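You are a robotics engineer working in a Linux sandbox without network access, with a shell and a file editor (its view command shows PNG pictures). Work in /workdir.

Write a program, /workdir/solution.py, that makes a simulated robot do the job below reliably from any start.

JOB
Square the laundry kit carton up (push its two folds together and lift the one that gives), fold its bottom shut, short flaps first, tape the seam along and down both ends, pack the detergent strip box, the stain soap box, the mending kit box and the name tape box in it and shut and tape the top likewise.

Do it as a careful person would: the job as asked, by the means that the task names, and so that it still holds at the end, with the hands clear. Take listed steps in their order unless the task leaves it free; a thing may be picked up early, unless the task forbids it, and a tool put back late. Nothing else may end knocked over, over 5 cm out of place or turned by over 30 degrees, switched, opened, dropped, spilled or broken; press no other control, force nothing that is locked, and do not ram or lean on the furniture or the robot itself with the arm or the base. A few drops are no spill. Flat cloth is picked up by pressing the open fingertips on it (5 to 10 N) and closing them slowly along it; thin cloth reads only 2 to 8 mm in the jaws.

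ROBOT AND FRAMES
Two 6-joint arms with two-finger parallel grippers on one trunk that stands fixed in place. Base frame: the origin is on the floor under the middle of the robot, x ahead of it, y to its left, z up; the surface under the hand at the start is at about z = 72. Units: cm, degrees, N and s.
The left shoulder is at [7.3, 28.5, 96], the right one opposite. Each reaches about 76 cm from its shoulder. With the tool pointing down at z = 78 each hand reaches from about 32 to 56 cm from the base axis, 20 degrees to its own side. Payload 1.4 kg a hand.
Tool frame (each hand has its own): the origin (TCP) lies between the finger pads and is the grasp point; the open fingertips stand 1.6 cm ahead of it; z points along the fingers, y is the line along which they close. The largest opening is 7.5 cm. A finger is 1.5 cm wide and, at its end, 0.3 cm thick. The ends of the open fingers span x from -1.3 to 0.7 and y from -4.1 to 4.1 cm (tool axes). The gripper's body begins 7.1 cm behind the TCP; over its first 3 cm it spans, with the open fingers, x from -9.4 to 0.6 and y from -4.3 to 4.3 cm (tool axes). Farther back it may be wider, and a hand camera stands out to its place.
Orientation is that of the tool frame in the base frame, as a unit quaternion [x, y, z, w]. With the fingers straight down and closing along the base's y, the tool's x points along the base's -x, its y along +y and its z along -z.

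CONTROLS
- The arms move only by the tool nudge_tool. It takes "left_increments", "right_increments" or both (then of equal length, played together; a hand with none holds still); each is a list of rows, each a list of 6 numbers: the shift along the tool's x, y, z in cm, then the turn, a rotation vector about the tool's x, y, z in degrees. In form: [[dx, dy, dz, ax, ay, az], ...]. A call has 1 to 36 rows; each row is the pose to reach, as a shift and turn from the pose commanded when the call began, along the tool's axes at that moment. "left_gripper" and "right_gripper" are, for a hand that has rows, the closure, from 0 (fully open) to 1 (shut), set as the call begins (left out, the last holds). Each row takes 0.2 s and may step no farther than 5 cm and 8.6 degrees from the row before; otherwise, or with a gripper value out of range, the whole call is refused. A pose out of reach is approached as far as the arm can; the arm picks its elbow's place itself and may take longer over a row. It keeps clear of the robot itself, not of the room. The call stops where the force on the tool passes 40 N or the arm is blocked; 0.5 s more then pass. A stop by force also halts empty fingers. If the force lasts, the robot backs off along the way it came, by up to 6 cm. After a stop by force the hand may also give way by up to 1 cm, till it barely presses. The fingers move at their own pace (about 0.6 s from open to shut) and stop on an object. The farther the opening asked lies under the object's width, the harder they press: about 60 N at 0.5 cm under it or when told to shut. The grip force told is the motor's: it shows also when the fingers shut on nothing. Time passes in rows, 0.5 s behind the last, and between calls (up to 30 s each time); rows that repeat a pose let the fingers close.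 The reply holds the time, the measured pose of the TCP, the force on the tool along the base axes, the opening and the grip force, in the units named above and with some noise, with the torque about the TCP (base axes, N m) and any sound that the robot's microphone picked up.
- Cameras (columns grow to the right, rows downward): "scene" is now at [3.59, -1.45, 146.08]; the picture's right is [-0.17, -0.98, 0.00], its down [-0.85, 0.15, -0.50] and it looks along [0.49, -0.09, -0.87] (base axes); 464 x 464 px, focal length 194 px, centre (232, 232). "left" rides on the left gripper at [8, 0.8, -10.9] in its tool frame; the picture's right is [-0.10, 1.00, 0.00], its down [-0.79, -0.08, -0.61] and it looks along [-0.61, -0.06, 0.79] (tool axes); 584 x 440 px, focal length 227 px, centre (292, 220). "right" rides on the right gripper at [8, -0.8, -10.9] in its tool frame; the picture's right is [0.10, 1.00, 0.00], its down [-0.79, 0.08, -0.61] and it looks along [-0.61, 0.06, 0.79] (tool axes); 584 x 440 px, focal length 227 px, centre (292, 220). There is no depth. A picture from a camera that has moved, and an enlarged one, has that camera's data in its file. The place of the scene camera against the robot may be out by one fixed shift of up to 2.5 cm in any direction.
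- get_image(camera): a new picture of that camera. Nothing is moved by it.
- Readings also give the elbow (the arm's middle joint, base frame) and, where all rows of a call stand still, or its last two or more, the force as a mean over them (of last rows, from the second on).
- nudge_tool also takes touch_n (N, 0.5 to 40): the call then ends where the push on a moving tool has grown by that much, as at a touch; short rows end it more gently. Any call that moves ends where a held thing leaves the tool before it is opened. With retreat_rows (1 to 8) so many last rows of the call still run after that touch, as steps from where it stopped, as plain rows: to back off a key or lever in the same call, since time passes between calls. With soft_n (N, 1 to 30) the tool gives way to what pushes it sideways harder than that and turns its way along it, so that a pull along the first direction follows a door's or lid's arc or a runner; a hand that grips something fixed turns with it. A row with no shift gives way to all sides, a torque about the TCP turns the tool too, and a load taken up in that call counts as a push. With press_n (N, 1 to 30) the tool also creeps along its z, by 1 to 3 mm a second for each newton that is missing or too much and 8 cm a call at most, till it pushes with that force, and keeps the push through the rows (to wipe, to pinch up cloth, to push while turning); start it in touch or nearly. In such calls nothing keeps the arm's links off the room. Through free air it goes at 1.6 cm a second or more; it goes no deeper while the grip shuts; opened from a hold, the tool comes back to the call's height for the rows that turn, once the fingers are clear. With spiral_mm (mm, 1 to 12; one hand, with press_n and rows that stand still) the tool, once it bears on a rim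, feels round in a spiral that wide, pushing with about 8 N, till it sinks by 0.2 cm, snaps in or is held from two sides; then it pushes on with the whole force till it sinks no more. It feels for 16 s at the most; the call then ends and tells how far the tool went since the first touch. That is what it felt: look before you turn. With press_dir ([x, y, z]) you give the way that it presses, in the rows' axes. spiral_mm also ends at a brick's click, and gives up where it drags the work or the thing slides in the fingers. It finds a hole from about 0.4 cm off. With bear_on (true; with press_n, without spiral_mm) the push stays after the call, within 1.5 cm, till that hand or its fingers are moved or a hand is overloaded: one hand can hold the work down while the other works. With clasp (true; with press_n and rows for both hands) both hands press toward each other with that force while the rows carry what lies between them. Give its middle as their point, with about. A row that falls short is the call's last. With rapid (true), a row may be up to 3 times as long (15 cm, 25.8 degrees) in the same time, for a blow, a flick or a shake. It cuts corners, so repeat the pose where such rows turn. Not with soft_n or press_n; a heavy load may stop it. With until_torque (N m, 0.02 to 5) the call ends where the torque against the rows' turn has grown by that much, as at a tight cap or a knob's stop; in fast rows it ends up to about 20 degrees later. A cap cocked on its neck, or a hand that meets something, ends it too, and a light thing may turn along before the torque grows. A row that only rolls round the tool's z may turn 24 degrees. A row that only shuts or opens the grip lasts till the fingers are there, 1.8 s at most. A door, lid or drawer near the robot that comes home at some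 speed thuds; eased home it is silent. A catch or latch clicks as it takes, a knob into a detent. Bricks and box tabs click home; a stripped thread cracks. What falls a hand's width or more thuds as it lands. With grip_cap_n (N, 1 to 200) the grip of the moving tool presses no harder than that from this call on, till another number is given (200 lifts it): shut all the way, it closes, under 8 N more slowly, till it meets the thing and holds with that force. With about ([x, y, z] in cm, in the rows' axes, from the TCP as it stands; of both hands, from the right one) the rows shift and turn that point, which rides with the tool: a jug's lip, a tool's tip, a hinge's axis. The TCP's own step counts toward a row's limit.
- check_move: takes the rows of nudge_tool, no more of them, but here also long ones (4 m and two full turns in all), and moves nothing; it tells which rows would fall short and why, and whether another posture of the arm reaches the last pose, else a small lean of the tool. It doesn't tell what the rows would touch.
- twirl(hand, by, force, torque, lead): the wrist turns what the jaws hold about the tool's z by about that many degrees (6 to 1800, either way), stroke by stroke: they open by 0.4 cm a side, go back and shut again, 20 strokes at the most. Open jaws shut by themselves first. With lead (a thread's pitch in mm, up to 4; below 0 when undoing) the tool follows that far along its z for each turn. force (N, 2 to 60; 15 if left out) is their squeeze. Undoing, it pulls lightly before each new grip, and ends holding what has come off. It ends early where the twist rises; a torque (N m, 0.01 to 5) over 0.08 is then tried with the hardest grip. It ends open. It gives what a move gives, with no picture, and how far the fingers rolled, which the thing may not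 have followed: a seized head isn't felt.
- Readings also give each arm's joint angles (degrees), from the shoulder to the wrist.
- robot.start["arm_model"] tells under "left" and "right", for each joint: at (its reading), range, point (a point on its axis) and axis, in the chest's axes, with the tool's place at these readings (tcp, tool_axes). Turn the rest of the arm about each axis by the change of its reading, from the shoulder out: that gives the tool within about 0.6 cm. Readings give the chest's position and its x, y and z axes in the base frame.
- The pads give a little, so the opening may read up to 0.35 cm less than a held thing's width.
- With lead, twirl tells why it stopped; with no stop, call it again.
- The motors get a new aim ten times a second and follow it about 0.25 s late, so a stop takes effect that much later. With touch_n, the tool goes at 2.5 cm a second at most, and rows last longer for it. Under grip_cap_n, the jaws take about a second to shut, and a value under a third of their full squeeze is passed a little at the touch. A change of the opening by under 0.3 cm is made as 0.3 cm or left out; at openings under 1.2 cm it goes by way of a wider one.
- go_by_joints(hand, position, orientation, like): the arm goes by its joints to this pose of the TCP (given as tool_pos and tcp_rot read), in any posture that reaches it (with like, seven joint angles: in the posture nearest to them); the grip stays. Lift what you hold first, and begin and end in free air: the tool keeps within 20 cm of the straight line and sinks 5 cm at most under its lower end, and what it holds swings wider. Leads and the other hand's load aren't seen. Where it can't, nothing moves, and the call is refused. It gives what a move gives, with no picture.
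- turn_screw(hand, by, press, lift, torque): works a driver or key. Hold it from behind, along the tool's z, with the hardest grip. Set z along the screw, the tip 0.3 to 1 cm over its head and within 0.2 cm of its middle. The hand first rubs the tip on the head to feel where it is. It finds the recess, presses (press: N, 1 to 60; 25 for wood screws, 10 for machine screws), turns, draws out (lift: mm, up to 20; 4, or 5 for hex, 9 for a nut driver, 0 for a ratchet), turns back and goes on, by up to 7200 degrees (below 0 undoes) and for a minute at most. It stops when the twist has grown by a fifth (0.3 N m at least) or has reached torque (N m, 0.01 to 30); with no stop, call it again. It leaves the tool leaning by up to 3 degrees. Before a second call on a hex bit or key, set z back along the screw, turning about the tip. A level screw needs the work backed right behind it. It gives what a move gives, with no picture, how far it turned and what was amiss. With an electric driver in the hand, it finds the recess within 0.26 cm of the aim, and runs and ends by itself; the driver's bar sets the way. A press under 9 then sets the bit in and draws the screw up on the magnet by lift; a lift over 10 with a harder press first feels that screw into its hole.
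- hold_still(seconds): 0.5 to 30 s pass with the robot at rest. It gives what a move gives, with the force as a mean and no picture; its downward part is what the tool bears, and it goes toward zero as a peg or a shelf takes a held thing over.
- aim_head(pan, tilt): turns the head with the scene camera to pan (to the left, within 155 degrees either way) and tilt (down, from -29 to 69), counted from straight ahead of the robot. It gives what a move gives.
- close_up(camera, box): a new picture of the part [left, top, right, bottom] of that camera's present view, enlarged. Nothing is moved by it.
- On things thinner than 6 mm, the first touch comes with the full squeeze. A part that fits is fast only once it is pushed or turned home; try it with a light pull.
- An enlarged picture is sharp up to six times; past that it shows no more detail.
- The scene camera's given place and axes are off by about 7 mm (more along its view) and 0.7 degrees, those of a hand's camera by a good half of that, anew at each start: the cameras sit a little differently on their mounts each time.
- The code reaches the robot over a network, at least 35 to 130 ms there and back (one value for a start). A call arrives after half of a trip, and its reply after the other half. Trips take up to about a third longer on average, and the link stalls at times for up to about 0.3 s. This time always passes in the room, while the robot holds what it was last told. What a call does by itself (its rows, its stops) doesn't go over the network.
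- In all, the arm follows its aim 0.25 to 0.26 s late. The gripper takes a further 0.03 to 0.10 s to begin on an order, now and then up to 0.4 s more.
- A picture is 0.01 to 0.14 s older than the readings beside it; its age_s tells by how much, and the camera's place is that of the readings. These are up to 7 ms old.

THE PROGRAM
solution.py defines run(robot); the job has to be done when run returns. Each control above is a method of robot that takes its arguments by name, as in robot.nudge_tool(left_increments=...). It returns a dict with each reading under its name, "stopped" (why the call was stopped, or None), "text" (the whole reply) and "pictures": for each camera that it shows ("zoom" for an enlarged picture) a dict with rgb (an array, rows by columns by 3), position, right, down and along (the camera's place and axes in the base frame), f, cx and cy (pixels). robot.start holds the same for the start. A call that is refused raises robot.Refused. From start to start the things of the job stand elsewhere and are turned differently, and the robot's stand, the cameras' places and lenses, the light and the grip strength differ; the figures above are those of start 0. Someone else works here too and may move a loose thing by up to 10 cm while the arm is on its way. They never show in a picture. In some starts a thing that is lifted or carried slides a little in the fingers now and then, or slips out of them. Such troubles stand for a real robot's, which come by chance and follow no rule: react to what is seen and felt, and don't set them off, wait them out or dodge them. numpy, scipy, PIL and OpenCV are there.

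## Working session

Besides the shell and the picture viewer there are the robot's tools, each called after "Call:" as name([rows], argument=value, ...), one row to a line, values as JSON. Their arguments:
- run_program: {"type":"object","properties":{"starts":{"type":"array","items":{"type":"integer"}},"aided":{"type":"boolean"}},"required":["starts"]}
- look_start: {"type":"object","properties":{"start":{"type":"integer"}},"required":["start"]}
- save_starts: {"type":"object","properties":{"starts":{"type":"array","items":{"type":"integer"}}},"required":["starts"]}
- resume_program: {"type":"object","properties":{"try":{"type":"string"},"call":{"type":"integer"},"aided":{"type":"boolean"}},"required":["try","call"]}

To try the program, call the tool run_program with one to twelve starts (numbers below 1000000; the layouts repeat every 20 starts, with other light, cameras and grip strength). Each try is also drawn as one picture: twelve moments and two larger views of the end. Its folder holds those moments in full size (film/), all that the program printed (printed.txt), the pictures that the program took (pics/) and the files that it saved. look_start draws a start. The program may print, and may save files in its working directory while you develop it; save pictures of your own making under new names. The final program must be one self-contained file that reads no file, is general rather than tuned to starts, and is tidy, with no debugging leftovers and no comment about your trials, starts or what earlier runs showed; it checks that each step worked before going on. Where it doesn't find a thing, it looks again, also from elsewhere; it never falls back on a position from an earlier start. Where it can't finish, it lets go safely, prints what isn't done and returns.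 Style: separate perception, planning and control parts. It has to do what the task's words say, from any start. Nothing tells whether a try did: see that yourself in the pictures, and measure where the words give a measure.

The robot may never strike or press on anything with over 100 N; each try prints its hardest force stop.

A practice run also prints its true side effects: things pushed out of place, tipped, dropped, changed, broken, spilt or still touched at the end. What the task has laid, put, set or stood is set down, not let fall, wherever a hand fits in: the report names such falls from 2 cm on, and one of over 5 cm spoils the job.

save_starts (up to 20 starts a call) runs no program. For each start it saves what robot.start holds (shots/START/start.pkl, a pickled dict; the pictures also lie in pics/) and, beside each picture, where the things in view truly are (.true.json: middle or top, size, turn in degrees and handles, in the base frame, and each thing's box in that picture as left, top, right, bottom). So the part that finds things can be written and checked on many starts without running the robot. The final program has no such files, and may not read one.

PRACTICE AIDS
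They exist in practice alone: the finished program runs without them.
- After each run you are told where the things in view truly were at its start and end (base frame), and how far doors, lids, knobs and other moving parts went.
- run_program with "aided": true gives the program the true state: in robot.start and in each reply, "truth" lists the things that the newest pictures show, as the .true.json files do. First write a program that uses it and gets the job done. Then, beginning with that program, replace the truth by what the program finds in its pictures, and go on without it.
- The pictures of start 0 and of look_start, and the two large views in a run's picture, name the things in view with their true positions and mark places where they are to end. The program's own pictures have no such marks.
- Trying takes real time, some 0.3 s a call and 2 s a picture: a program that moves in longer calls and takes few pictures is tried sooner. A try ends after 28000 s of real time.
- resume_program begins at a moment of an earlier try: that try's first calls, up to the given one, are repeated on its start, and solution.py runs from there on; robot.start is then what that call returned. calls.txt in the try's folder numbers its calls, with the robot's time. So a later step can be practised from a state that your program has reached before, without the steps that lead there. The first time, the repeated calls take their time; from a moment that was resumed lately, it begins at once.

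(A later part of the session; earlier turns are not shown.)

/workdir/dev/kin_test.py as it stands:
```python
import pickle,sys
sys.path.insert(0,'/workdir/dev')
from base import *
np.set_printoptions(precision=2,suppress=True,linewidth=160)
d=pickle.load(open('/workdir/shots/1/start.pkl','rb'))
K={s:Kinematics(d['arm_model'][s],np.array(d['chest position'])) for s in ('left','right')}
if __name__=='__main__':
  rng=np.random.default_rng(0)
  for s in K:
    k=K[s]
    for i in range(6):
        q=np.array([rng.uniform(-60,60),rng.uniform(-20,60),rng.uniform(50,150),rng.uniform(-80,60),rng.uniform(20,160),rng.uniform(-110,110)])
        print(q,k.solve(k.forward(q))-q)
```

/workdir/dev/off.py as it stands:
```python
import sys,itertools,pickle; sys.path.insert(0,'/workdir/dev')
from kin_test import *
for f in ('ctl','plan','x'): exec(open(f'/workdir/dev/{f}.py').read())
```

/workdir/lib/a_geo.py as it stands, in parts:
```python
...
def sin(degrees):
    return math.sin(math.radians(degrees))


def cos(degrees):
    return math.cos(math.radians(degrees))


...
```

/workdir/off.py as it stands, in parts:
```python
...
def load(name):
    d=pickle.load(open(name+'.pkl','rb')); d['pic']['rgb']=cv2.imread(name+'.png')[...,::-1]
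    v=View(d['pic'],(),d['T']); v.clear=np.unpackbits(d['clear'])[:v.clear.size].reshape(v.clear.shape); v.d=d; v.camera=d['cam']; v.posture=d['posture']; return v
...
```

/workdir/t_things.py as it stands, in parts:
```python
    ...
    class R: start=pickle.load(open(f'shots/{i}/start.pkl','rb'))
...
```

```bash
cd /workdir; cat lib/f_cell.py lib/dbg.py lib/x2.py off.py; ls dev; wc -l dev/*.py
```

```text
# ======================================================================================
# The work cell: where things are, looking at them and moving among them
# ======================================================================================

class Cell(Rig):
    """The robot together with what it knows of its surroundings."""

    def __init__(self, robot):
        super().__init__(robot)
        self.board, self.carton, self.gun, self.packets = None, None, None, {}
        self.margin = 4.0
        self.scene_error = np.zeros(6)
        self.lenses = {}
        for side, arm in self.arms.items():
            far_off = shifted(arm.pose, 200 * Z)
            own = limbs(arm.balls() + [0, 0, 200, 0])[:3]
            self.lenses[side] = View(robot.start['pictures'][side], own, far_off @ arm.mount)

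    # ---- moving

    def loose(self):
        return [thing for thing in (self.carton, self.gun, *self.packets.values()) if thing is not None]

    def obstacles(self, but=()):
        found = fences(self.board.foot, self.margin)
        for thing in self.loose():
            if not any(thing is skipped for skipped in but):
                found.append(Cluster(placed(thing.foot, Gun.BALLS)) if isinstance(thing, Gun) else Block(*thing.bounds()))
        return found

    def go(self, side, goal, opening=None, but=(), **options):
        """Take one hand to a pose through free air."""
        arm = self.arms[side]
        width = arm.width if opening is None else max(opening, arm.width)
        for _ in range(3):
            start, end = arm.kin.solve(arm.aim), arm.kin.solve(goal)
            if arm.kin.margin(end) < -3:
                raise Failed(f'the {side} hand cannot reach where it is needed')
            avoid = self.obstacles(but) + [Block(self.board.foot, [60, 60, 0.01]), Cluster(self.other(side).balls())]
            postures, left = route(arm.kin, arm.q if np.isnan(start).any() else start, end, width, avoid, arm.load)
            if left < 0.5 and self.make_way(self.other(side).side, arm.kin.balls(np.linspace(arm.q, end, 5), width, arm.load)):
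                continue
            if not self.follow(side, postures, goal, grip=None if opening is None else {side: opening}, **options):
                return
            self.move(**{side: shifted(arm.pose, 3 * Z)}, speed=8)
        raise Failed(f'the {side} arm is blocked')

    def go_both(self, left, right, opening=None, **options):
        """Take both hands to their poses, together if the straight ways are free."""
        goals = {'left': left, 'right': right}
        ways = {side: np.linspace(arm.kin.solve(arm.aim), arm.kin.solve(goals[side]), 24) for side, arm in self.arms.items()}
        balls = {side: arm.kin.balls(ways[side], OPEN, arm.load) for side, arm in self.arms.items()}
        rooms = [room(arm.kin, ways[side], OPEN, self.obstacles(), load=arm.load) for side, arm in self.arms.items()]
        if all(r.min() > min(2.5, r[0] - 0.3, r[-1] - 0.3) for r in rooms + [apart(balls['left'], balls['right']) - 1]):
            n = max(2, int(max(np.abs(way[-1] - way[0]).max() for way in ways.values()) / 5.5) + 2)
            rows = {side: list(arm.kin.forward(np.linspace(ways[side][0], ways[side][-1], n)[1:-1])) + [goals[side]]
                    for side, arm in self.arms.items()}
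            grip = None if opening is None else dict.fromkeys(self.arms, opening)
            if not self.move(**rows, **{'speed': 22, 'spin': 42, 'grip': grip, **options}):
                return
        first = max(self.arms, key=lambda side: apart(balls[side][-1], self.other(side).balls()))
        for side in (first, self.other(first).side):
            self.go(side, goals[side], opening, **options)

    def make_way(self, side, balls, wanted=5.0):
        """Move an idle arm off the space that the other one needs; True if it moved."""
        arm, needed = self.arms[side], Cluster(np.reshape(balls, (-1, 4)))
        if needed.distance(arm.balls()) > wanted - 1:
            return False
        chance = np.random.default_rng(2)
        q = chance.uniform([-60, -45, 50, 10, 55, -60], [60, 30, 135, 78, 125, 60], (1500, 6))
        q[:, 0] += arm.kin.STRAIGHT[0] + 20 * arm.way * -arm.kin.signs[0]
        free = room(arm.kin, q, arm.width, self.obstacles() + [Cluster(self.other(side).balls())], load=arm.load)
        q, free = q[free > 2], free[free > 2]
        if not len(q):
            return False
        merit = np.minimum(needed.distance(arm.kin.balls(q, arm.width, arm.load)), wanted + 2) + np.minimum(free, 4)
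        best = q[np.argmax(merit - 0.02 * np.abs(q - arm.q).sum(1))]
        avoid = self.obstacles() + [Cluster(self.other(side).balls())]
        return not self.follow(side, route(arm.kin, arm.q, best, arm.width, avoid, arm.load)[0], arm.kin.forward(best))

    # ---- looking

    def view_of(self, camera, picture):
        robot = []
        for side, arm in self.arms.items():
            balls = arm.balls()
            robot += limbs(balls)[:3 if side == camera else None] + ([] if arm.load is None else [balls[-len(arm.load):]])
        if camera == 'scene':
            view = View(picture, robot, corrected(camera_pose(picture), self.scene_error))
        else:
            view = View(picture, robot, self.arms[camera].pose @ self.arms[camera].mount)
            view.posture = self.arms[camera].q
        view.camera = camera
        return view

    def view(self, camera):
        return self.view_of(camera, self.call('get_image', camera=camera)['pictures'][camera])

    def vantage(self, side, points, unlike=(), avoid=(), **where):
        """A pose from which a hand sees the points, near its present one and unlike the given postures."""
        arm = self.arms[side]
        q, merit = vantages(arm.kin, arm.mount, self.lenses[side], points, self.obstacles() + list(avoid), **where)
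        if not len(q):
            return None
        merit -= 0.004 * np.abs(q - arm.q).sum(1)
        for taken in unlike:
            merit -= 4 * np.exp(-np.sum(((q - taken) / [22, 30, 30, 30, 22, 45]) ** 2, 1))
        return arm.kin.forward(q[np.argmax(merit)])

    def look_from(self, side, points, **where):
        other = self.other(side)
        T = self.vantage(side, points, avoid=[Cluster(other.balls() + [0, 0, 0, 1])], **where)
        if T is None:
            self.make_way(other.side, np.column_stack([points + 15 * Z, np.full(len(points), 10)]))
            T = self.vantage(side, points, avoid=[Cluster(other.balls())], **where)
        if T is not None:
            self.go(side, T, OPEN if self.arms[side].load is None else None, hold=2)
        return self.view(side)

    def patch(self, x, y, half_x, half_y, height=0.0):
        """Points over a part of the board."""
        return apply(self.board.foot, [[x + i * half_x, y + j * half_y, height] for i in (-1, 0, 1) for j in (-1, 0, 1)])

    # ---- the first survey

    def survey(self):
        """Find the board and the flat carton, and calibrate the arms and cameras on them."""
        views = [self.view_of(camera, picture) for camera, picture in self.robot.start['pictures'].items()]
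        carton = search(Carton(36, -12, 70, 'lying', spread=2), views, (22, 16), 50, 3, 2.5)[0]
        carton = search(carton, views, 4, 8, 1.5, 2)[0]
        board = search(Board(carton['x'], carton['y'], carton['yaw'] - 90), views, (8, 0), 24, 2, 2, [carton])[0]
        self.board, self.carton = board, Carton(carton['x'], carton['y'], carton['yaw'], 'stilts')
        self.gun = Gun(*apply(board.foot, [3, -33, 0])[:2], board['yaw'])
        views = []
        for side, places in (('right', ((0, 0, 14, 20), (0, 0, 12, 18), (0, 6, 14, 18), (0, -8, 14, 16), (0, -26, 15, 18))),
                             ('left', ((0, 0, 14, 20), (0, 0, 12, 18), (0, -3, 14, 18), (0, 12, 14, 16), (2, 26, 16, 18)))):
            for place in places:
                if side == 'right' and not views:
                    self.make_way('left', np.column_stack([self.patch(-6, -6, 8, 10, 25), np.full(9, 8)]))
                taken = [view.posture for view in views if view.camera == side]
                views.append(self.look_from(side, self.patch(*place), unlike=taken, near=28, far=48))
        self.gun = None
        views.append(self.view('scene'))
        self.board, self.carton = self.calibrate(board, carton, views)
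        self.margin = 0.0
        return views

    def calibrate(self, board, carton, views):
        """Fit the joints' offsets, the cameras' mounts, the board and the carton to many views at once."""
        place = dict(x=5, y=5, yaw=8)
        spreads = np.tile([1.2, 1.5, 1.5, 3, 2, 2, 0.25, 0.25, 0.25, 0.3, 0.3, 0.3], 2)
        for _ in range(2):
            carton = search(carton, views, 12, 20, 2, 2)[0]
        board = search(board, views, (6, 8), 10, 1.5, 2, [carton])[0]
        for slack, reaches in ((4, (24, 20, 16, 12, 9, 6, 4)), (1, (12, 8, 6, 4, 3)), (1, (5, 3, 2, 2))):
            if slack == 1:
                board = search(board, views, (0, 20), 0, 0.5, 0.5, [carton])[0]
            for view in views:
                view.coupling = np.zeros((6, 24))
                view.doubt = np.array([1.5, 1.5, 1.5, 0.7, 0.7, 0.7])
                if view.camera != 'scene':
                    points, axes, _ = self.arms[view.camera].kin.chain(view.posture)
                    own = view.coupling[:, :12] if view.camera == 'left' else view.coupling[:, 12:]
                    own[:3, :6], own[3:, :6] = np.radians(np.cross(axes, view.T[:3, 3] - points)).T, axes.T
                    own[:3, 6:9] = own[3:, 9:] = view.T[:3, :3]
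                    view.doubt = np.array([0.1, 0.1, 0.1, 0.25, 0.25, 0.25]) * slack
            (board, carton), common, errors = refine([board, carton], [place, place], views, reaches, common=spreads)
            for arm, own in zip((self.left, self.right), common.reshape(2, 12)):
                arm.calibrate(own[:6], pose(spun(own[9:]), own[6:9]))
                for view in views:
                    if view.camera == arm.side:
                        view.posture = view.posture + own[:6]
                        view.T = arm.kin.forward(view.posture) @ arm.mount
            spreads = spreads * 0.4
        for view, error in zip(views, errors):
            view.doubt = np.array([0.2, 0.2, 0.2, 0.4, 0.4, 0.4])
            if view.camera == 'scene':
                self.scene_error, view.T = error, corrected(view.T, error)
        return board, carton


# ---- development aids (not part of the final program)
import pickle, time
np.set_printoptions(precision=2, suppress=True, linewidth=170)
_call, _play = Rig.call, Rig.play
Rig.n = 0; Rig.VERBOSE = False
def call(self, name, **kw):
    self.n += 1
    r = _call(self, name, **kw)
    self.truth = {t['name'].replace('laundry kit carton', 'c'): t for t in r.get('truth') or []} or getattr(self, 'truth', {})
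    return r
def play(self, rows, grip, options):
    for side, way in rows.items():
        k = self.arms[side].kin; q = k.solve(np.array(way)); m = k.margin(q)
        if m.min() < 1: print('!! limit', side, q[m.argmin()])
    why = _play(self, rows, grip, options)
    if self.VERBOSE or (why and 'touch_n' not in options):
        s = f"#{self.n} t={self.reply['t']}"
        for side in rows:
            a = self.arms[side]
            s += f" {side[0].upper()} p={a.pose[:3, 3].round(1).tolist()} e={(a.pose[:3, 3] - a.aim[:3, 3]).round(1).tolist()} F={a.force.tolist()} w={a.width}"
        print(s, self.reply.get('heard', ''), ('STOP ' + why[:150]) if why else '')
    return why
Rig.call, Rig.play = call, play
_view_of = Cell.view_of
def view_of(self, camera, picture):
    v = _view_of(self, camera, picture); v.n = self.n
    name = f'v{self.n:03d}{camera[0]}'
    cv2.imwrite(name + '.png', v.rgb[..., ::-1])
    pickle.dump(dict(pic={k: x for k, x in picture.items() if k != 'rgb'}, T=v.T, clear=np.packbits(v.clear), cam=camera, truth=getattr(self, 'truth', {}), board=self.board and self.board.values,
                     carton=self.carton and (self.carton.values, self.carton.stance), posture=getattr(v, 'posture', None), tag=getattr(self, 'tag', '')), open(name + '.pkl', 'wb'))
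    return v
Cell.view_of = view_of
SKIP = ('robot', 'lenses', 'reply', 'saved')
def flat(o):
    if isinstance(o, (Shape, Arm, Kinematics)): return ('obj', type(o).__name__, flat(o.__dict__))
    if isinstance(o, dict): return {k: flat(v) for k, v in o.items()}
    return o
def unflat(o):
    if isinstance(o, tuple) and len(o) == 3 and isinstance(o[0], str) and o[0] == 'obj':
        x = object.__new__(globals()[o[1]]); x.__dict__.update(unflat(o[2])); return x
    if isinstance(o, dict): return {k: unflat(v) for k, v in o.items()}
    return o
def mark(self, tag=''):
    self.saved = getattr(self, 'saved', {})
    self.saved[self.n] = pickle.dumps(flat({k: v for k, v in self.__dict__.items() if k not in SKIP + ('left', 'right')}))
    pickle.dump(self.saved, open('state.pkl', 'wb')); print('== MARK', tag, self.n, self.reply['t'])
def resumed(cls, robot, run, n):
    import glob
    d = glob.glob(f'/workdir/runs/{run}*')[0]
    class R: start = pickle.load(open(f'/workdir/shots/1/start.pkl', 'rb'))
    g = cls(R); g.robot = robot; g.saved = pickle.load(open(d + '/state.pkl', 'rb'))
    g.__dict__.update(unflat(pickle.loads(g.saved[n]))); g.left, g.right = g.arms['left'], g.arms['right']
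    if 'left_tool_pos' in robot.start: g.reply = robot.start
    return g
Cell.mark = mark
def run(robot):
    g=Cell(robot); T={t['name']:t for t in robot.start['truth']}; t=time.time()
    V=g.survey(); b=T['black work board']; print(time.time()-t)
    print('board',np.array([g.board['x']-b['centre'][0],g.board['y']-b['centre'][1],g.board['yaw']-b['yaw']-90]),[a.offsets for a in g.arms.values()],g.scene_error)
    print('q',np.array([quality(g.carton,[v]) for v in V]),np.array([quality(g.board,[v],others=[g.carton]) for v in V]))
    g.mark('survey')
    for side,a in g.arms.items():
        print((a.pose-a.aim)[:3,3]); g.settle(side); print((a.pose-a.aim)[:3,3],g.reply['t'])
    g.move(right=shifted(g.right.aim,[0,0,1])); print((a.pose-a.aim)[:3,3])
import pickle,sys,glob,json,time,os
for f in ('a_','b_','c_','d_','e_','f_'): exec(open(glob.glob(f'/workdir/lib/{f}*.py')[0]).read())
np.set_printoptions(precision=2,suppress=True,linewidth=170)
_d=pickle.load(open('/workdir/shots/1/start.pkl','rb'))
K={s:Kinematics(_d['arm_model'][s],np.array(_d['chest position'])) for s in ('left','right')}
def load(name):
    d=pickle.load(open(name+'.pkl','rb')); d['pic']['rgb']=cv2.imread(name+'.png')[...,::-1]
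    v=View(d['pic'],(),d['T']); v.clear=np.unpackbits(d['clear'])[:v.clear.size].reshape(v.clear.shape); v.d=d; v.camera=d['cam']; v.posture=d['posture']; return v
def draw(v,shapes,T=None,scale=1):
    im=v.rgb.copy(); im[v.clear==0]=im[v.clear==0]//2+np.array([60,0,60],np.uint8); old=v.T
    im=cv2.resize(im,None,fx=scale,fy=scale,interpolation=cv2.INTER_CUBIC)
    if T is not None: v.T=T
    for i,s in enumerate(shapes):
        l=Outline(s,v,shapes[:i]+shapes[i+1:])
        for p in l.pixels: cv2.circle(im,tuple(int(x) for x in ((p+.5)*scale-.5)*16),20,(0,255,0),-1,cv2.LINE_AA,4)
    v.T=old; return im
def sheet(ims,cols,out='/workdir/v/m.png'):
    h=max(i.shape[0] for i in ims); w=max(i.shape[1] for i in ims); M=np.zeros((h*((len(ims)+cols-1)//cols),w*cols,3),np.uint8)
    for j,i in enumerate(ims): M[h*(j//cols):h*(j//cols)+i.shape[0],w*(j%cols):w*(j%cols)+i.shape[1]]=i
    cv2.imwrite(out,M[...,::-1])
base.py
camerr.py
ctl.py
e1.py
e10.py
e11.py
e12.py
e13.py
e14.py
e15.py
e16.py
e17.py
e18.py
e19.py
e2.py
e20.py
e21.py
e22.py
e23.py
e24.py
e25.py
e26.py
e3.py
e4.py
e5.py
e6.py
e7.py
e8.py
e9.py
fl.py
kin_test.py
off.py
plan.py
rect.py
s_flip.py
s_half.py
s_hold.py
s_obs.py
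s_p2.py
s_pinch.py
s_short.py
s_stage.py
s_stiff.py
s_tape.py
s_tape2.py
sq.py
tools.py
tp.py
x.py
y.py
  143 dev/base.py
   26 dev/camerr.py
  239 dev/ctl.py
   28 dev/e1.py
   27 dev/e10.py
   23 dev/e11.py
   16 dev/e12.py
   18 dev/e13.py
   14 dev/e14.py
   23 dev/e15.py
   19 dev/e16.py
    7 dev/e17.py
   16 dev/e18.py
   13 dev/e19.py
   39 dev/e2.py
   24 dev/e20.py
   28 dev/e21.py
   14 dev/e22.py
   20 dev/e23.py
   19 dev/e24.py
   18 dev/e25.py
   22 dev/e26.py
   28 dev/e3.py
   12 dev/e4.py
   35 dev/e5.py
   32 dev/e6.py
   18 dev/e7.py
   35 dev/e8.py
   31 dev/e9.py
  120 dev/fl.py
   13 dev/kin_test.py
    3 dev/off.py
   94 dev/plan.py
   21 dev/rect.py
   22 dev/s_flip.py
   32 dev/s_half.py
   22 dev/s_hold.py
    9 dev/s_obs.py
    9 dev/s_p2.py
   30 dev/s_pinch.py
   27 dev/s_short.py
    6 dev/s_stage.py
   18 dev/s_stiff.py
   27 dev/s_tape.py
   27 dev/s_tape2.py
   26 dev/sq.py
   28 dev/tools.py
   29 dev/tp.py
   78 dev/x.py
   60 dev/y.py
 1688 total
```

```bash
cd /workdir/dev; cat sq.py fl.py y.py
```

```text
def square(g):
    R=g.right; L=g.left
    c=things(g)['c']; B=pose(rot(Z,c['yaw']+90),[*c['centre'][:2],72.9])   # front wall centre
    D=tool_down(); ey=B[:3,1]
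    FACE=np.array([-0.3,0.95,-0.6])
    lp=lambda y,z,f=0,dn=0,lean=28: L.kin.straining(B@tip_at(rot(X,-lean)@tool_down(0,10),[0,y,z]),-f*ey-dn*Z,TIP)
    rp=lambda y,z,f=0,lean=5,fw=15: R.kin.straining(B@tip_at(rot(X,lean)@tool_down(0,fw),[0,y,z]),f*ey,TIP)
    fp=lambda a,r,lean=-25: B@tip_at(rot(X,lean)@tool_down(0,28),[0,-10.8-r*np.cos(np.radians(a)),r*np.sin(np.radians(a))],FACE)
    tip=lambda a: apply(inv(B)@a.pose,TIP).round(2)
    def st(t): pass
    g.travel(left=lp(12,4),right=rp(-27.5,4),grip={'left':1,'right':1})
    g.move(left=lp(12,-2),speed=2,touch_n=8); zl=tip(L)[2]
    g.move(right=rp(-27.5,-2),speed=2,touch_n=8); zr=tip(R)[2]
    g.move(left=lp(12,zl,0,2),right=rp(-27.5,zr+.2),speed=3,hold=1); st('down')
    g.move(left=lp(11.3,zl,3,3),right=rp(-26.3,zr+.3,3),speed=3,hold=1); st('touch')
    g.move(left=lp(11.3,zl,28,1),right=rp(-26.3,zr+.3,28),speed=4,hold=1); st('press')
    g.move(right=rp(-26.3,zr+2.7,28),speed=2,hold=1); st('lift')
    way=((18,14,15.2),(28,10,15),(40,7,14.6),(55,4,14.2),(70,2,14),(85,1,13.5),(97,1,13.2))
    g.move(left=[lp(11.3,zl,max(f,2),3) for a,f,_ in way],right=[rp(-11-r*np.cos(np.radians(a)),zr+.2+r*np.sin(np.radians(a)),f,5-a*.05,15+a*.1) for a,f,r in way],speed=5); st('90')
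    g.move(right=fp(102,14.6),speed=4,spin=20)
    g.move(left=[lp(13,4),lp(28,14)],speed=8)
    g.move(right=[fp(a,14.3) for a in (112,125,141)],speed=5,hold=1); g.call('hold_still',seconds=HOLD_S)
    g.move(right=[fp(a,14.5) for a in (125,110,95,85)]+[fp(70,17,-10)],speed=6); state(g,'back')
    g.move(right=shifted(R.aim,[0,-6,5]))
    g.mark('square')

def spin_tube(g, goal):
    """Yaw the lying tube by pushing on two corners of its roof."""
    R=g.right; L=g.left
    C=true_carton(g); c=C[:2,3]; y0=yaw_of(C)
    at=lambda a: pose(rot(Z,a),[*c,72.9])
    def lp(a,out=0,z=13.2): return tip_at(tool_down(-30+(a-y0)*.45,25),apply(at(a),[12.75+1.6+out,7,z]))
    def rp(a,out=0,z=13.2): return tip_at(tool_down(20+(a-y0)*.45,22),apply(at(a),[-12.75-1.4-out,-7,z]))
    g.travel(left=lp(y0,2,20),right=rp(y0,2,20),grip={'left':1,'right':1})
    g.move(left=[lp(y0,2),lp(y0)],right=[rp(y0,2),rp(y0)],speed=8); show(g,'touch')
    A=np.linspace(y0,goal,8)[1:]
    g.move(left=[lp(a) for a in A],right=[rp(a) for a in A],speed=8); show(g,'spun')
    g.move(left=[lp(goal,3),lp(goal,3,21)],right=[rp(goal,3),rp(goal,3,21)],speed=12)
    g.mark('spun')

def stand_up(g, W):
    R=g.right; L=g.left
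    C=true_carton(g); y0=yaw_of(C); C=pose(rot(Z,y0),[*C[:2,3],72.9+7.85])
    G=roof_pinch(3,-35,1,0,2.5); G0=roof_pinch(3,-35,1,20,2.5)
    g.travel(left=pose(tool_down(-10,20),[30,35,100]),right=shifted(C@G0,-5*C[:3,0]+3*Z),grip={'right':0})
    g.move(right=shifted(C@G0,1.8*Z),speed=8)
    g.move(right=R.aim,grip={'right':1},hold=3); show(g,f'pinched {R.width}')
    y1=yaw_of(W)
    way=[]
    for a in (20,35,50,65,78,90):
        s=(a-20)/70; h=12.75*math.sin(math.radians(a))+7.85*math.cos(math.radians(a))+(1.0 if a<90 else 1.5)
        way.append(pose(rot(Z,y0+(y1-y0)*s)@rot(Y,a),[*(C[:2,3]*(1-s)+W[:2,3]*s),72.9+h])@G)
    g.move(right=way[:3],speed=8,spin=25); show(g,'50')
    g.move(right=way[3:],speed=8,spin=25); show(g,'90')
    g.move(right=shifted(R.aim,-3*Z),speed=2,touch_n=4); show(g,'down')
    g.move(right=R.aim,grip={'right':0.3},hold=2)
    g.move(right=shifted(R.aim,6*Z)@pose(rot(Y,0))); show(g,'stood')
    g.mark('stood')

def standing(g):
    C=true_carton(g); a=C[:3,1]*np.sign(C[0,1])
    return pose(rot(Z,math.degrees(math.atan2(a[1],a[0]))),[*C[:2,3],72.9]), C[2,3]+5.05-72.9

def fold_short(g,S,H,hold=8):
    R=g.right; L=g.left
    def tip(k,phi,r,up=0):
        lean=np.interp(phi,[0,90,140],[42,27,24]); s,c=math.sin(math.radians(phi)),math.cos(math.radians(phi))
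        Rm=tool_down(-72 if k>0 else 72,lean)
        return S@tip_at(Rm,[k*(11.15-r*s+.7*c),0,H-.4+r*c+.5*s+up])
    g.travel(left=tip(1,-22,6,5),right=tip(-1,-22,6,5),grip={'left':1,'right':1})
    P=[(-22,6),(0,5.5),(20,5.5),(45,5.5),(70,5.5),(90,5.5)]
    g.move(left=[tip(1,*p) for p in P[:4]],right=[tip(-1,*p) for p in P[:4]],speed=5); show(g,'45')
    g.move(left=[tip(1,*p) for p in P[4:]],right=[tip(-1,*p) for p in P[4:]],speed=5); show(g,'90')
    P=[(110,5.5),(125,5.8),(140,6)]
    g.move(left=[tip(1,*p) for p in P],right=[tip(-1,*p) for p in P],speed=4); show(g,'140')
    g.take(g.call('hold_still',seconds=hold))
    P=[(115,5.8),(90,5.5),(80,5.5,5),(80,5.5,10)]
    g.move(left=[tip(1,*p) for p in P],right=[tip(-1,*p) for p in P],speed=8); show(g,'off')
    g.mark('short')

def fold_long(g,S,H,hold=8):
    R=g.right; L=g.left
    def tip(k,phi,r,up=0):
        s,c=math.sin(math.radians(phi)),math.cos(math.radians(phi))
        return S@tip_at(tool_down(-k*65,45),[0,k*(7.67-r*s+.8*c),H+r*c+.7*s+up])
    g.move(left=[tip(1,-25,6,7),tip(1,-25,6)],right=[tip(-1,-25,6,7),tip(-1,-25,6)])
    for P in ([(0,5.5),(20,5.5),(45,5.3)],[(70,5),(88,5)],[(100,5)],[(112,5)]):
        g.move(left=[tip(1,*p) for p in P],right=[tip(-1,*p) for p in P],speed=4,touch_n=25); show(g,str(P[-1]))
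        if R.force[2]>15: break
    g.take(g.call('hold_still',seconds=hold)); show(g,'held')
    P=[(80,5),(50,5.5),(30,6,3)]
    g.move(left=[tip(1,*p) for p in P],right=[tip(-1,*p) for p in P],speed=6); show(g,'off')
    g.mark('long')

def crease_short(g,S,H,hold=20):
    park={1:S@pose(tool_down(-50,35),[0,20,30]),-1:S@pose(tool_down(40,35),[-3,-20,30])}
    for k,side in ((-1,'right'),(1,'left')):
        def tip(phi,r,up=0):
            s,c=math.sin(math.radians(phi)),math.cos(math.radians(phi))
            return S@tip_at(tool_down(-12*k,24 if k>0 else 16),[k*(11.15-r*s+.7*c),0,H-.4+r*c+.5*s+up])
        if k<0: g.move(left=park[1],right=tip(70,5.5,5))
        else: g.move(left=tip(70,5.5,5))
        for P in ([(70,5.5),(90,5.5),(110,5.5)],[(125,5.8)],[(138,6)],[(150,6)]):
            stop=g.move(**{side:[tip(*p) for p in P]},speed=4,touch_n=12); show(g,str(P[-1]))
            if stop: break
        g.take(g.call('hold_still',seconds=hold))
        g.move(**{side:[tip(115,5.8),tip(90,5.5),tip(80,5.5,5),tip(80,5.5,9),park[k]]},speed=10); show(g,'off')
    g.mark('creased')

def push_short(g,S,H,first=0):
    h0=H-.4
    def tip(k,A,h,t,lean,f):
        arm=g.left if k>0 else g.right
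        return arm.kin.straining(S@tip_at(tool_down(-80*k if k>0 else 80,lean),[k*A,k*t,h0+h]),S[:3,:3]@[k*f,0,0],TIP)
    def go(P,**k): return g.move(left=[tip(1,*p) for p in P],right=[tip(-1,*p) for p in P],**k)
    go([(6.4,7,1,30,0),(6.4,2.5,1,28,0),(6.4,0,2,25,0),(6.7,-2,3,22,1),(7.2,-3.6,3,19,2)],speed=5); show(g,'in')
    for p in ((8.2,-4.2,3.3,16,3),(8.9,-4.8,3.5,13,4),(9.3,-5.0,3.5,12,5)):
        go([p],speed=4,hold=1); show(g,str(p)); print([apply(inv(S)@a.pose,TIP)-[0,0,h0] for a in (g.left,g.right)])
    g.take(g.call('hold_still',seconds=20)); show(g,'held')
    go([(7.4,-3.3,3,19,1),(7,0,2,25,0),(7,4,1,30,0),(7,11,3,40,0)],speed=8); show(g,'off')
    g.mark('short')
    return min(t['now'] for n,t in things(g).items() if n in ('c left bottom flap','c right bottom flap'))

def shut_long(g,S,H):
    def tip(k,t,h,lean,fd=0):
        arm=g.left if k>0 else g.right
        return arm.kin.straining(S@tip_at(tool_down(-k*80,lean),[0,k*t,H+h]),[0,0,-fd],TIP)
    def go(P,**k): return g.move(left=[tip(1,*p) for p in P],right=[tip(-1,*p) for p in P],**k)
    go([(12,11,36),(11.5,6.3,28)])
    for p in ((9.3,6.1,26),(8.3,5.7,26),(7.3,5.3,28),(6.0,4.9,32),(4.6,4.2,38),(3.4,2.8,44)):
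        ok=g.servo(tip(1,*p),tip(-1,*p),tries=2,within=.6,level=True,speed=4); show(g,f'{p} {ok} {g.n}')
    if min(things(g)[f'c {n} bottom flap']['now'] for n in ('front','back'))<40: return False
    go([(2.9,.6,46,5)],speed=4); show(g,'90')
    go([(2.9,.3,46,12)],speed=4); show(g,'90')
    g.take(g.call('hold_still',seconds=20))
    go([(3.3,2.6,44),(5,6,44),(9,12,44)],speed=8); show(g,'off')
    g.mark('long'); return True

def fetch_gun(g,B):
    T=B@pose(None,[3.55,-32.25,0])@HOLD
    g.travel(right=shifted(T,[0,0,12]),grip={'right':0.3})
    g.move(right=T,speed=6,hold=3)
    g.move(right=T,grip={'right':1},hold=4)
    g.move(right=shifted(T,[0,0,20]),speed=8,hold=1); print('gun',g.right.width)
    g.mark('gun')

SHUT = np.vstack([np.linspace([xa, ya * s, 1.6], [xb, yb * s, -7.1], 18) for s in (1, -1)
                  for xa, xb, ya, yb in ((0.7, 0.6, 0.3, 2.0), (-1.0, -9.4, 0.3, 2.8))])


def bulge(R, toward, height):
    """How far the shut fingers stand out beyond their tip, toward a wall that rises `height` above the tip."""
    p = (SHUT - TIP) @ R.T
    return float((p[p[:, 2] <= height] @ toward).max())


def poke(R, p, toward, height=2.5, gap_=0.0):
    return tip_at(R, np.asarray(p) - Z * height - toward * (bulge(R, toward, height) + gap_))


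def spin_standing(g, c1, az1):
    S, H = standing(g); az0 = math.degrees(math.atan2(S[1, 0], S[0, 0])); c0 = S[:2, 3]
    az0 += 180 * round((az1 - az0) / 180); sense = np.sign(az1 - az0)
    n = max((X, -X, Y, -Y), key=lambda v: (rot(Z, (az0 + az1) / 2) @ v)[1])
    half = np.array([11.33, 7.85, 0]); w = np.cross(Z, n) * sense
    def at(k, o, s, out=0, up=0):
        A = pose(rot(Z, az0 + (az1 - az0) * s), [*(c0 * (1 - s) + np.array(c1) * s), 72.9])
        R = tool_down(o[0] + o[1] * s, o[2])
        return shifted(poke(R, apply(A, k * (n * half + w * (half - 2.5)) + H * Z), -k * A[:3, :3] @ n, 3, out), up * Z)
    opts = lambda k: [(0.05 * abs(l - 40) + .02 * abs(y - 75), [at(k, (-k * y, dy, l), 0, 2, 9)] + [at(k, (-k * y, dy, l), s) for s in (0, .5, 1)] + [at(k, (-k * y, dy, l), 1, 3, 10)], (-k * y, dy, l)) for y in range(30, 101, 15) for dy in (-20, 0, 20) for l in (25, 40, 50)]
    sc, ol, orr = best_pair(g, opts(1), opts(-1)); print('plan', sc, ol, orr)
    hand = lambda k, *a: at(k, ol if k > 0 else orr, *a)
    g.move(left=hand(1, 0, 2, 9), right=hand(-1, 0, 2, 9), grip={'left': 1, 'right': 1})
    g.move(left=[hand(1, 0, 2), hand(1, 0)], right=[hand(-1, 0, 2), hand(-1, 0)], speed=8); show(g, 'touch')
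    A = np.linspace(0, 1, 7)[1:]
    g.move(left=[hand(1, s) for s in A], right=[hand(-1, s) for s in A], speed=7, hold=1); show(g, 'spin')
    g.move(left=[hand(1, 1, 3), hand(1, 1, 3, 10)], right=[hand(-1, 1, 3), hand(-1, 1, 3, 10)], speed=12); show(g, 'spun')
    g.mark('spun')


REV = pose(tool_down(180, -10), [-9, -2.45, 2.3])


def stage_gun(g, G, G1):
    N = pose(tool_down(0, 10), [-9, -2.45, 2.3])
    T = G @ N
    g.travel(right=shifted(T, [0, 0, 12]), grip={'right': 0.3})
    g.move(right=T, speed=6, hold=3)
    g.move(right=T, grip={'right': 1}, hold=4)
    way = [shifted(between(G, G1, s) @ N, 3.5 * Z) for s in np.linspace(0, 1, 8)]
    g.move(right=way + [shifted(G1 @ N, 1.5 * Z)], speed=10)
    g.move(right=shifted(G1 @ N, -1 * Z), speed=2, touch_n=4)
    g.move(right=g.right.aim, grip={'right': 0.3}, hold=3)
    g.move(right=shifted(g.right.aim, 14 * Z))
    print([t for t in g.reply['truth'] if 'gun' in t['name']])
    g.mark('staged')


def take_gun(g, G1):
    T = G1 @ REV
    g.travel(right=shifted(T, [0, 0, 12]), grip={'right': 0.3})
    g.move(right=T, speed=6, hold=3)
    g.move(right=T, grip={'right': 1}, hold=4)
    g.move(right=shifted(T, [0, 0, 20]), speed=8, hold=1); print('gun', g.right.width, g.right.q)
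    g.mark('gun')
```

```bash
cd /workdir/dev; cat tp.py x.py e22.py e23.py e24.py e25.py e26.py
```

```text
def taper(g, hold=REV):
    R=g.right
    S,H=standing(g); S=S if S[1,0]<0 else S@pose(rot(Z,180))
    top=H+.18; d=-S[:3,0]
    RT=apply(inv(hold),ROLLER); GT=apply(inv(hold),[-1,-1,2.9])
    def P(a,z,th,fa=0,fz=0,t=0):
        T=gun_at(apply(S,[a,t,top+z]),d,th,hold)
        T=R.kin.straining(T,4.7*Z,GT)
        return R.kin.straining(T,S[:3,:3]@[fa,0,fz],RT)
    def st(tag):
        p=apply(inv(S)@R.pose,RT)-[0,0,top]; u=(inv(S)@R.pose@inv(hold))[:3,0]; C=true_carton(g)
        f,tq=wrist_push(R,RT,[(4.7*Z,GT)])
        T=things(g); fl=[round(T[n]['now']) for n in ('c front bottom flap','c back bottom flap') if n in T]
        print(f"{tag} n={g.n} roller {p} th={math.degrees(math.atan2(-u[2],u[0])):.0f} C{apply(inv(S),C[:3,3])[:2].round(1)} tip{math.degrees((S[:3,:3].T@C[:3,0])[0]):.0f} {fl if min(fl+[90])<88 else ''} f{(S[:3,:3].T@f).round(1)} {g.reply.get('heard','')}")
    return S,H,top,P,st


def wrist_push(arm, point, loads=()):
    """The force that the tool exerts at a point, from how far the three soft wrist joints trail their command."""
    q, aim = arm.kin.solve(arm.pose), arm.kin.solve(arm.aim)
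    _, points, axes = arm.kin.chain(q)
    lever = lambda p: np.cross(axes[3:], apply(arm.pose, p) - points[3:]) / 100
    torques = (aim - q)[3:] * arm.kin.STIFFNESS[3:] - sum(lever(p) @ f for f, p in loads)
    J = lever(point)
    return np.linalg.solve(J.T @ J + 0.03 ** 2 * np.eye(3), J.T @ torques), torques

GUN = np.array([[-17.5,-2.45,2.9,1.9],[-14,-2.45,2.9,1.9],[-10.5,-2.45,2.9,1.9],[-6,-3.5,1,2.2],[11,-6,1.5,1.6],[11,-6,4.3,1.6],[5,-4,1.2,2.5],[5,-4,4.3,2.0],[9.5,-3,2.9,2]]+
               [[3*math.cos(a),3*math.sin(a),2.9,3.4] for a in np.radians(range(0,360,60))])

HOLD = pose(tool_down(0, 25), [-9, -2.45, 2.3])
ROLLER = np.array([11, -6.0, 2.9])


def gun_at(p, d, theta, hold=HOLD):
    """Tool pose with the roller's middle at p, pulled along d, tilted by theta."""
    d = unit(d)
    c, s = math.cos(math.radians(theta)), math.sin(math.radians(theta))
    u, v = -d * c - Z * s, -d * s + Z * c
    R = np.column_stack([u, v, np.cross(u, v)])
    return pose(R, np.asarray(p, float) - R @ ROLLER) @ hold


CAM = {s: pose(np.column_stack([unit([-0.1 * k, 1, 0]), np.cross(unit([-.61, -.06 * k, .79]), unit([-0.1 * k, 1, 0])), unit([-.61, -.06 * k, .79])]), [8, .8 * k, -10.9]) for s, k in (('left', 1), ('right', -1))}


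def look_pose(arm, eye, target, off=20):
    """Tool pose that puts the camera at eye with target `off` degrees above the picture's middle."""
    best = None
    a = unit(np.array(target, float) - eye)
    for r in range(0, 360, 10):
        x = rot(a, r) @ unit(np.cross(a, Z))
        C = np.column_stack([x, np.cross(a, x), a]) @ rot(X, -off)
        T = pose(C, eye) @ inv(CAM[arm.side])
        u, _, vt = np.linalg.svd(T[:3, :3]); T[:3, :3] = u @ vt
        m = min(arm.kin.margin(T), 30) + 0.5 * min(T[2, 3] - 80, 10)
        if best is None or m > best[0]:
            best = m, T
    return best[1]


def true_carton(g):
    T = things(g)
    loc = {'front': [0, 0, -7.67], 'back': [0, 0, 7.67], 'left': [0, 11.15, 0], 'right': [0, -11.15, 0]}
    a, b = [], []
    for n, t in T.items():
        w = n.split()
        if n == 'c':
            a.append(loc['front']); b.append(t['centre'])
        elif w[0] == 'c' and w[-1] == 'wall':
            a.append(loc[w[1]]); b.append(t['centre'])
        elif w[0] == 'c' and w[-1] == 'flap':
            h = (5.05 if w[1] in ('front', 'back') else 4.65) * (1 if w[2] == 'top' else -1)
            a.append(np.add(loc[w[1]], [h, 0, 0])); b.append(t['pivot'])
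    a, b = np.array(a, float), np.array(b, float)
    R = Rotation.align_vectors(b - b.mean(0), a - a.mean(0))[0].as_matrix()
    return pose(R, b.mean(0) - R @ a.mean(0))


def show(g, tag=''):
    C = true_carton(g)
    s = f'>> {tag} C{C[:3, 3].round(1)} ex{C[:3, 0].round(2)} ey{C[:3, 1].round(2)}'
    for n, t in sorted(things(g).items()):
        w = n.split()
        if 'now' in t and (n in ('c left wall', 'c right wall') or (w[-1] == 'flap' and abs(t['now']) > 1.5)):
            s += f" {w[1][0].upper()}{w[2][0]}={t['now']:.0f}"
    print(s, 'FL', g.left.force, 'FR', g.right.force)


def clasp(side, s, pitch, squeeze=0.0):
    inward = Y * (-1 if side == 'left' else 1)
    z = inward * np.sin(np.radians(s)) + rot(Y, pitch) @ X * np.cos(np.radians(s))
    R = axes_zx(z, inward)
    return pose(R, -inward * (11.3 - squeeze) + 1.8 * Z - R @ [0.7, 0, 1.6])


np.set_printoptions(precision=2, suppress=True)


def roof_pinch(t, al, roll, bend=0, depth=2.0):
    p = np.array([-12.75 + depth, -t, 7.67]); n = Z
    z = rot(n, al) @ X; y = n * roll
    return turned(pose(np.column_stack([np.cross(y, z), y, z]), p), Y, bend, p)


def yaw_of(C):
    return math.degrees(math.atan2(-C[0, 1], C[1, 1]))
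def run(robot):
    g=Rig(robot); R=g.right; L=g.left; g.VERBOSE=False
    g.resume('051_start18',54)
    spin_standing(g,(41,-7),-35); spin_standing(g,(41,-13),-80)
    G=pose(rot(Z,-1),[39.8,-6.2,72.9])@pose(None,[3.55,-32.25,0])
    G1=shifted(turned(G,Z,42,apply(G,[-3,0,0])),[0,-3,0])
    stage_gun(g,G,G1)
    S,H=standing(g); S=S if S[1,0]<0 else S@pose(rot(Z,180))
    hp=lambda z,f=0: L.kin.straining(S@tip_at(tool_down(5,45),[-6.5,0,H+z]),-f*Z,TIP)
    g.move(left=hp(9),grip={'left':0})
    g.move(left=[hp(2),hp(.5,8)],speed=4,hold=1); show(g,'8')
    g.move(left=hp(.5,18),speed=4,hold=1); show(g,'18')
    g.mark('held')
    take_gun(g,G1); show(g,'gun')
def run(robot):
    g=Rig(robot); R=g.right; L=g.left; g.VERBOSE=False
    g.resume('057_start18',76)
    S,H,top,P,st=taper(g)
    sh=lambda n,a: g.shot(n,at=apply(S,[a,0,top-2]),size=26)
    g.travel(right=P(19,5,80)); g.move(right=P(16,-5,84),hold=2); st('beside')
    g.mark('beside')
    g.move(right=P(12.6,-5,84,-2),speed=3,hold=2); st('touch'); sh('a0',12)
    g.move(right=P(12.6,-5,84,-5),speed=3,hold=2); st('press')
    g.move(right=P(12.6,-.5,80,-5,2),speed=3,hold=1); st('up')
    g.move(right=[P(12.2,.9,78,-4,-2),P(11,1.25,76,-3,-7),P(8,1.25,72,-2,-8)],speed=3,hold=1); st('top')
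    g.move(right=P(2,1.25,64,-1.5,-8),speed=3,hold=1); st('mid'); sh('a1',8)
    g.mark('mid')
    g.move(left=[shifted(L.aim,4*Z),pose(tool_down(-30,35),[42,28,100])],speed=10); st('left off')
    g.move(right=[P(-3,1.25,57,-1.5,-8),P(-9,1.25,50,-1.5,-8)],speed=3,hold=1); st('-9'); sh('a2',-10)
    g.mark('-9')
    for i,p in enumerate(((-11.5,1.25,48,-1.5,-5),(-13,.8,46,-1,-2),(-13.8,-1,45,0,-2),(-13.5,-4,44,0,-2),(-13.3,-7.5,44,0,-2))):
        g.move(right=P(*p),speed=3,hold=1); st(str(p))
        if i>1: sh(f'a{1+i}',-11)
        g.mark()
def hand_look(g,name,side,eye,at,size=22):
    arm=g.arms[side]; T=look_pose(arm,np.array(eye,float),at)
    g.travel(**{side:T},hold=2)
    c=g.picture(side); u=c.project(np.array(at,float)); h=c.f*size/2/np.linalg.norm(np.array(at)-c.T[:3,3])
    z=g.picture(side,[max(0,u[0]-h),max(0,u[1]-h),min(584,u[0]+h),min(440,u[1]+h)])
    cv2.imwrite(name+'.png',z.rgb[...,::-1])

def run(robot):
    g=Rig(robot); R=g.right; L=g.left; g.VERBOSE=False
    g.resume('058_start18',98)
    S,H,top,P,st=taper(g)
    sh=lambda n,a: g.shot(n,at=apply(S,[a,0,top-2]),size=26)
    sh('a0',6)
    for i,p in enumerate(((-13.3,-7.5,52,1,-2),(-13.3,-7.5,58,1,-2),(-13.6,-7.5,64,1,-2),(-14,-7.5,70,1,-2),(-14,-9,70,1,-2),(-19,-9,60))):
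        g.move(right=P(*p),speed=3,spin=15,hold=1); st(str(p)); g.mark()
        if i in (1,3): sh(f'a{1+i//2}',-11)
    g.move(right=[P(-19,5,60),P(20,10,80)],speed=10); sh('a3',-8)
    hand_look(g,'a4','left',apply(S,[-30,8,24]),apply(S,[-11,0,15]))
    g.mark('cut')
def run(robot):
    g=Rig(robot); R=g.right; L=g.left; g.VERBOSE=False
    g.resume('059_start18',113)
    S,H,top,P,st=taper(g)
    sh=lambda n,a: g.shot(n,at=apply(S,[a,0,top-2]),size=34)
    g.travel(left=pose(tool_down(-30,35),[42,32,100]))
    mv=lambda *p,**k: g.move(right=P(*p,**k),speed=4,hold=1)
    print('ramp of force')
    g.move(right=P(8,4,60),hold=1)
    for i,a in enumerate(range(8,1,-1)):
        mv(a,.3,60,0,-1.5-i); st(f'{a} {1.5+i}')
    mv(2,13,60); st('up')
    print('wall')
    g.move(right=[P(-16,8,45),P(-16,-.5,43)],hold=1)
    for p in ((-14,-.5,43),(-13,-.5,43),(-12,-.5,43),(-11,-.5,43),(-11,-2,43),(-11,-4,43),(-11,-6,43),(-16,-6,43)):
        mv(*p); st(str(p))
    g.move(right=[P(-19,8,60),P(24,10,80)]); st('away'); sh('a0',0)
    g.mark('done')
def keep(g,name,c):
    import pickle
    cv2.imwrite(name+'.png',c.rgb[...,::-1])
    pickle.dump(dict(T=c.T,f=c.f,centre=c.centre,truth=c.truth,left=g.left.pose,right=g.right.pose,ql=g.left.q,qr=g.right.q,al=g.left.aim,ar=g.right.aim),open(name+'.pkl','wb'))

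def run(robot):
    g=Rig(robot); g.VERBOSE=False; rng=np.random.default_rng(1)
    park={'left':pose(tool_down(35,25),[28,48,102]),'right':pose(tool_down(-35,25),[28,-52,102])}
    g.move(left=shifted(g.left.aim,[0,0,102-g.left.aim[2,3]]),right=shifted(g.right.aim,[0,0,102-g.right.aim[2,3]]))
    g.travel(**park,hold=2)
    c=g.picture('scene'); keep(g,'s',c)
    at=np.array([t for t in c.truth if t['name'].endswith('left wall')][0]['centre'])+[0,-3,0]
    for side in ('left','right'):
        arm=g.arms[side]; n=0
        while n<7:
            R=tool_down(rng.uniform(-100,100),rng.uniform(-10,45))@rot(X,rng.uniform(-15,15))
            C=(pose(R)@CAM[side]); d=C[:3,:3]@unit([0,-.45,1])
            if d[2]>-.5: continue
            T=pose(R,at+d*(rng.uniform(104,116)-at[2])/d[2]-C[:3,3])
            if room_left(arm.kin,T,7.5)<3.5 or T[2,3]<92 or T[0,3]>52 or abs(arm.kin.solve(T)[0]-(-35 if side=='left' else 15))>35: continue
            g.travel(**{side:T},hold=2); keep(g,f'{side[0]}{n}',g.picture(side)); n+=1
        g.travel(**{side:park[side]})
```

View /workdir/start0/pics/000_scene.png

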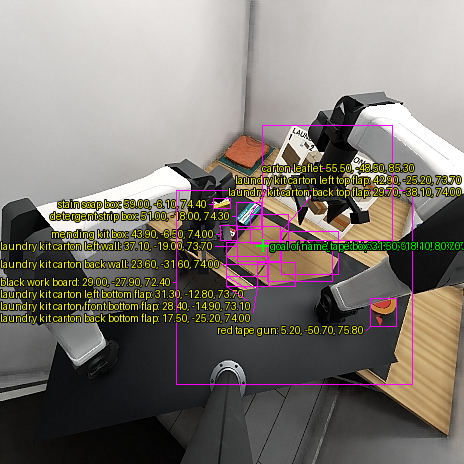

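```bash
cd /workdir; cat t_things.py; python3 - <<'E'
import pickle,json,glob,numpy as np
for s in range(20):
    d=pickle.load(open(f'shots/{s}/start.pkl','rb'))
    T={}
    for f in glob.glob(f'shots/{s}/pics/*.true.json'):
        j=json.load(open(f)); j=j if isinstance(j,list) else j.get('things',j)
        for t in j: T[t['name']]=t
    b=T['black work board']; c=np.array(b['centre'][:2]); a=np.radians(b['yaw']+90); R=np.array([[np.cos(a),np.sin(a)],[-np.sin(a),np.cos(a)]])
    o=f"{s} B{c.round(0)} {b['yaw']+90:.0f} "
    for n in ('detergent strip box','stain soap box','mending kit box','name tape box','carton leaflet'):
        if n in T: o+=f" {n[:3]}{(R@(np.array(T[n]['centre'][:2])-c)).round(0).astype(int).tolist()}{T[n]['yaw']-b['yaw']-90:.0f}"
    print(o.replace(', ',','))
print(list(T), d['head pan, tilt'])
E
```

```text
exec(open('/workdir/off.py').read())
exec(open('t_first.py').read().split('if __name__')[0].split('\n',1)[1])
def surveyed(run):
    i=int(run.split('start')[1])
    class R: start=pickle.load(open(f'shots/{i}/start.pkl','rb'))
    g=Cell(R); V=[load(f[:-4]) for f in sorted(glob.glob(f'runs/{run}/v*.png')) if '/v000' not in f][:11]
    d=V[-1].d; g.board,g.carton=g.calibrate(Board(**d['board']),Carton(stance='lying',**{**d['carton'][0],'spread':2}),V)
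    return g,V,start_views(i)[1]
if __name__=='__main__':
  ims=[]
  for run in ('067_start24','067_start29','067_start36'):
    g,V,T=surveyed(run); b=T['black work board']; G=g.board.foot@inv(level(*b['centre'][:2],b['yaw']+90,BOARD_Z)); print(run,G[:2,3]); S=[]
    t=time.time(); B=g.board
    gun=search(Gun(*apply(B.foot,[3,-30,0])[:2],B['yaw']),V,(12,14),40,1.5)[0]; gun=search(gun,V,1.5,6,.5)[0]
    (gun,),_,_=refine([gun],[dict(x=1,y=1,yaw=4)],V,(4,3,2)); print('gun',apply(inv(B.foot),gun.foot[:3,3]),gun['yaw']-B['yaw'],quality(gun,V),time.time()-t); S.append(gun)
    for n in Packet.KINDS:
        t=time.time(); p=search(Packet(*apply(B.foot,[2,24,0])[:2],B['yaw'],n),V[-3:],(22,24),90,1.2)[0]
        (p,),_,_=refine([p],[dict(x=1,y=1,yaw=6)],V,(6,4,3,2)); S.append(p)
        print(n,p.foot[:2,3]-apply(G,T[n]['centre'])[:2],round(wrapped(p['yaw']-T[n]['yaw']-heading(G[:,0]),180),1),round(quality(p,V[-3:]),2),round(time.time()-t,1))
    ims+=[draw(V[4],S,scale=1.5)[:400],draw(V[9],S,scale=1.5)[:400]]
  sheet(ims,2)
0 B[ 29. -28.] -47  det[8,23]0 sta[5,37]149 men[-5,25]100 nam[-10,40]108 car[33,5]-95
1 B[ 30. -16.] -2  det[10,28]-153 sta[-5,41]-88 men[-2,31]-101 nam[-12,40]102 car[35,-1]-84
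2 B[ 36. -11.] 0  det[19,33]0 sta[4,27]-84 men[-5,31]-87 nam[-3,43]-91
3 B[ 39. -16.] 0  det[15,32]46 sta[3,33]-93 men[-5,31]-87 nam[-7,40]-21 car[31,-3]-97
4 B[ 41. -20.] 3  det[11,28]97 sta[10,42]-97 men[-8,33]150 nam[-9,43]172
5 B[ 41. -19.] 2  det[14,29]-55 sta[0,43]47 men[-5,31]-87 nam[-12,33]-93 car[31,5]-90
6 B[ 36. -18.] -1  det[10,34]89 sta[-1,40]-12 men[-5,31]-87 nam[-2,23]180 car[32,9]-86
7 B[ 36. -12.] -2  det[17,30]20 sta[4,29]-63 men[-5,31]-87 nam[-13,33]-93
8 B[ 42. -16.] -2  det[12,28]165 sta[3,43]-50 men[-5,31]-87 nam[-8,23]3
9 B[ 30. -28.] -45  det[15,28]38 sta[-4,39]-30 men[-10,24]176 nam[-13,33]-93 car[34,-5]-99
10 B[ 31. -27.] -44  det[13,27]66 sta[12,40]192 men[-5,31]-87 nam[-13,33]-93 car[36,8]-89
11 B[ 36. -17.] 1  det[8,31]74 sta[1,43]17 men[-5,31]-87 nam[-12,26]-94 car[34,11]-75
12 B[ 36. -18.] 0  det[14,26]51 sta[-4,38]-87 men[8,42]5 nam[-12,33]-93
13 B[ 35. -17.] -1  det[15,32]105 sta[-2,42]-166 men[-5,31]-87 nam[-12,33]-93 car[30,1]-89
14 B[41. -5.] 0  det[19,29]161 sta[-10,43]-4 men[5,41]179 nam[-12,33]-93
15 B[ 36. -15.] 0  det[18,33]149 sta[5,26]173 men[-5,27]-70 nam[-12,33]-93
16 B[ 37. -17.] 2  det[15,30]-181 sta[9,40]126 men[-5,42]113 nam[-6,30]-93
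17 B[35. -3.] 1  det[13,28]144 sta[3,33]-93 men[-5,31]-87 nam[-10,42]77
18 B[40. -6.] -1  det[7,32]123 sta[-5,31]118 men[-5,42]174 nam[-13,33]-93
19 B[35. -2.] -2  det[19,31]-45 sta[4,30]97 men[-5,31]-87 nam[-12,33]-93 car[31,2]-87Traceback (most recent call last):
  File "<stdin>", line 13, in <module>
KeyError: 'head pan, tilt'
```

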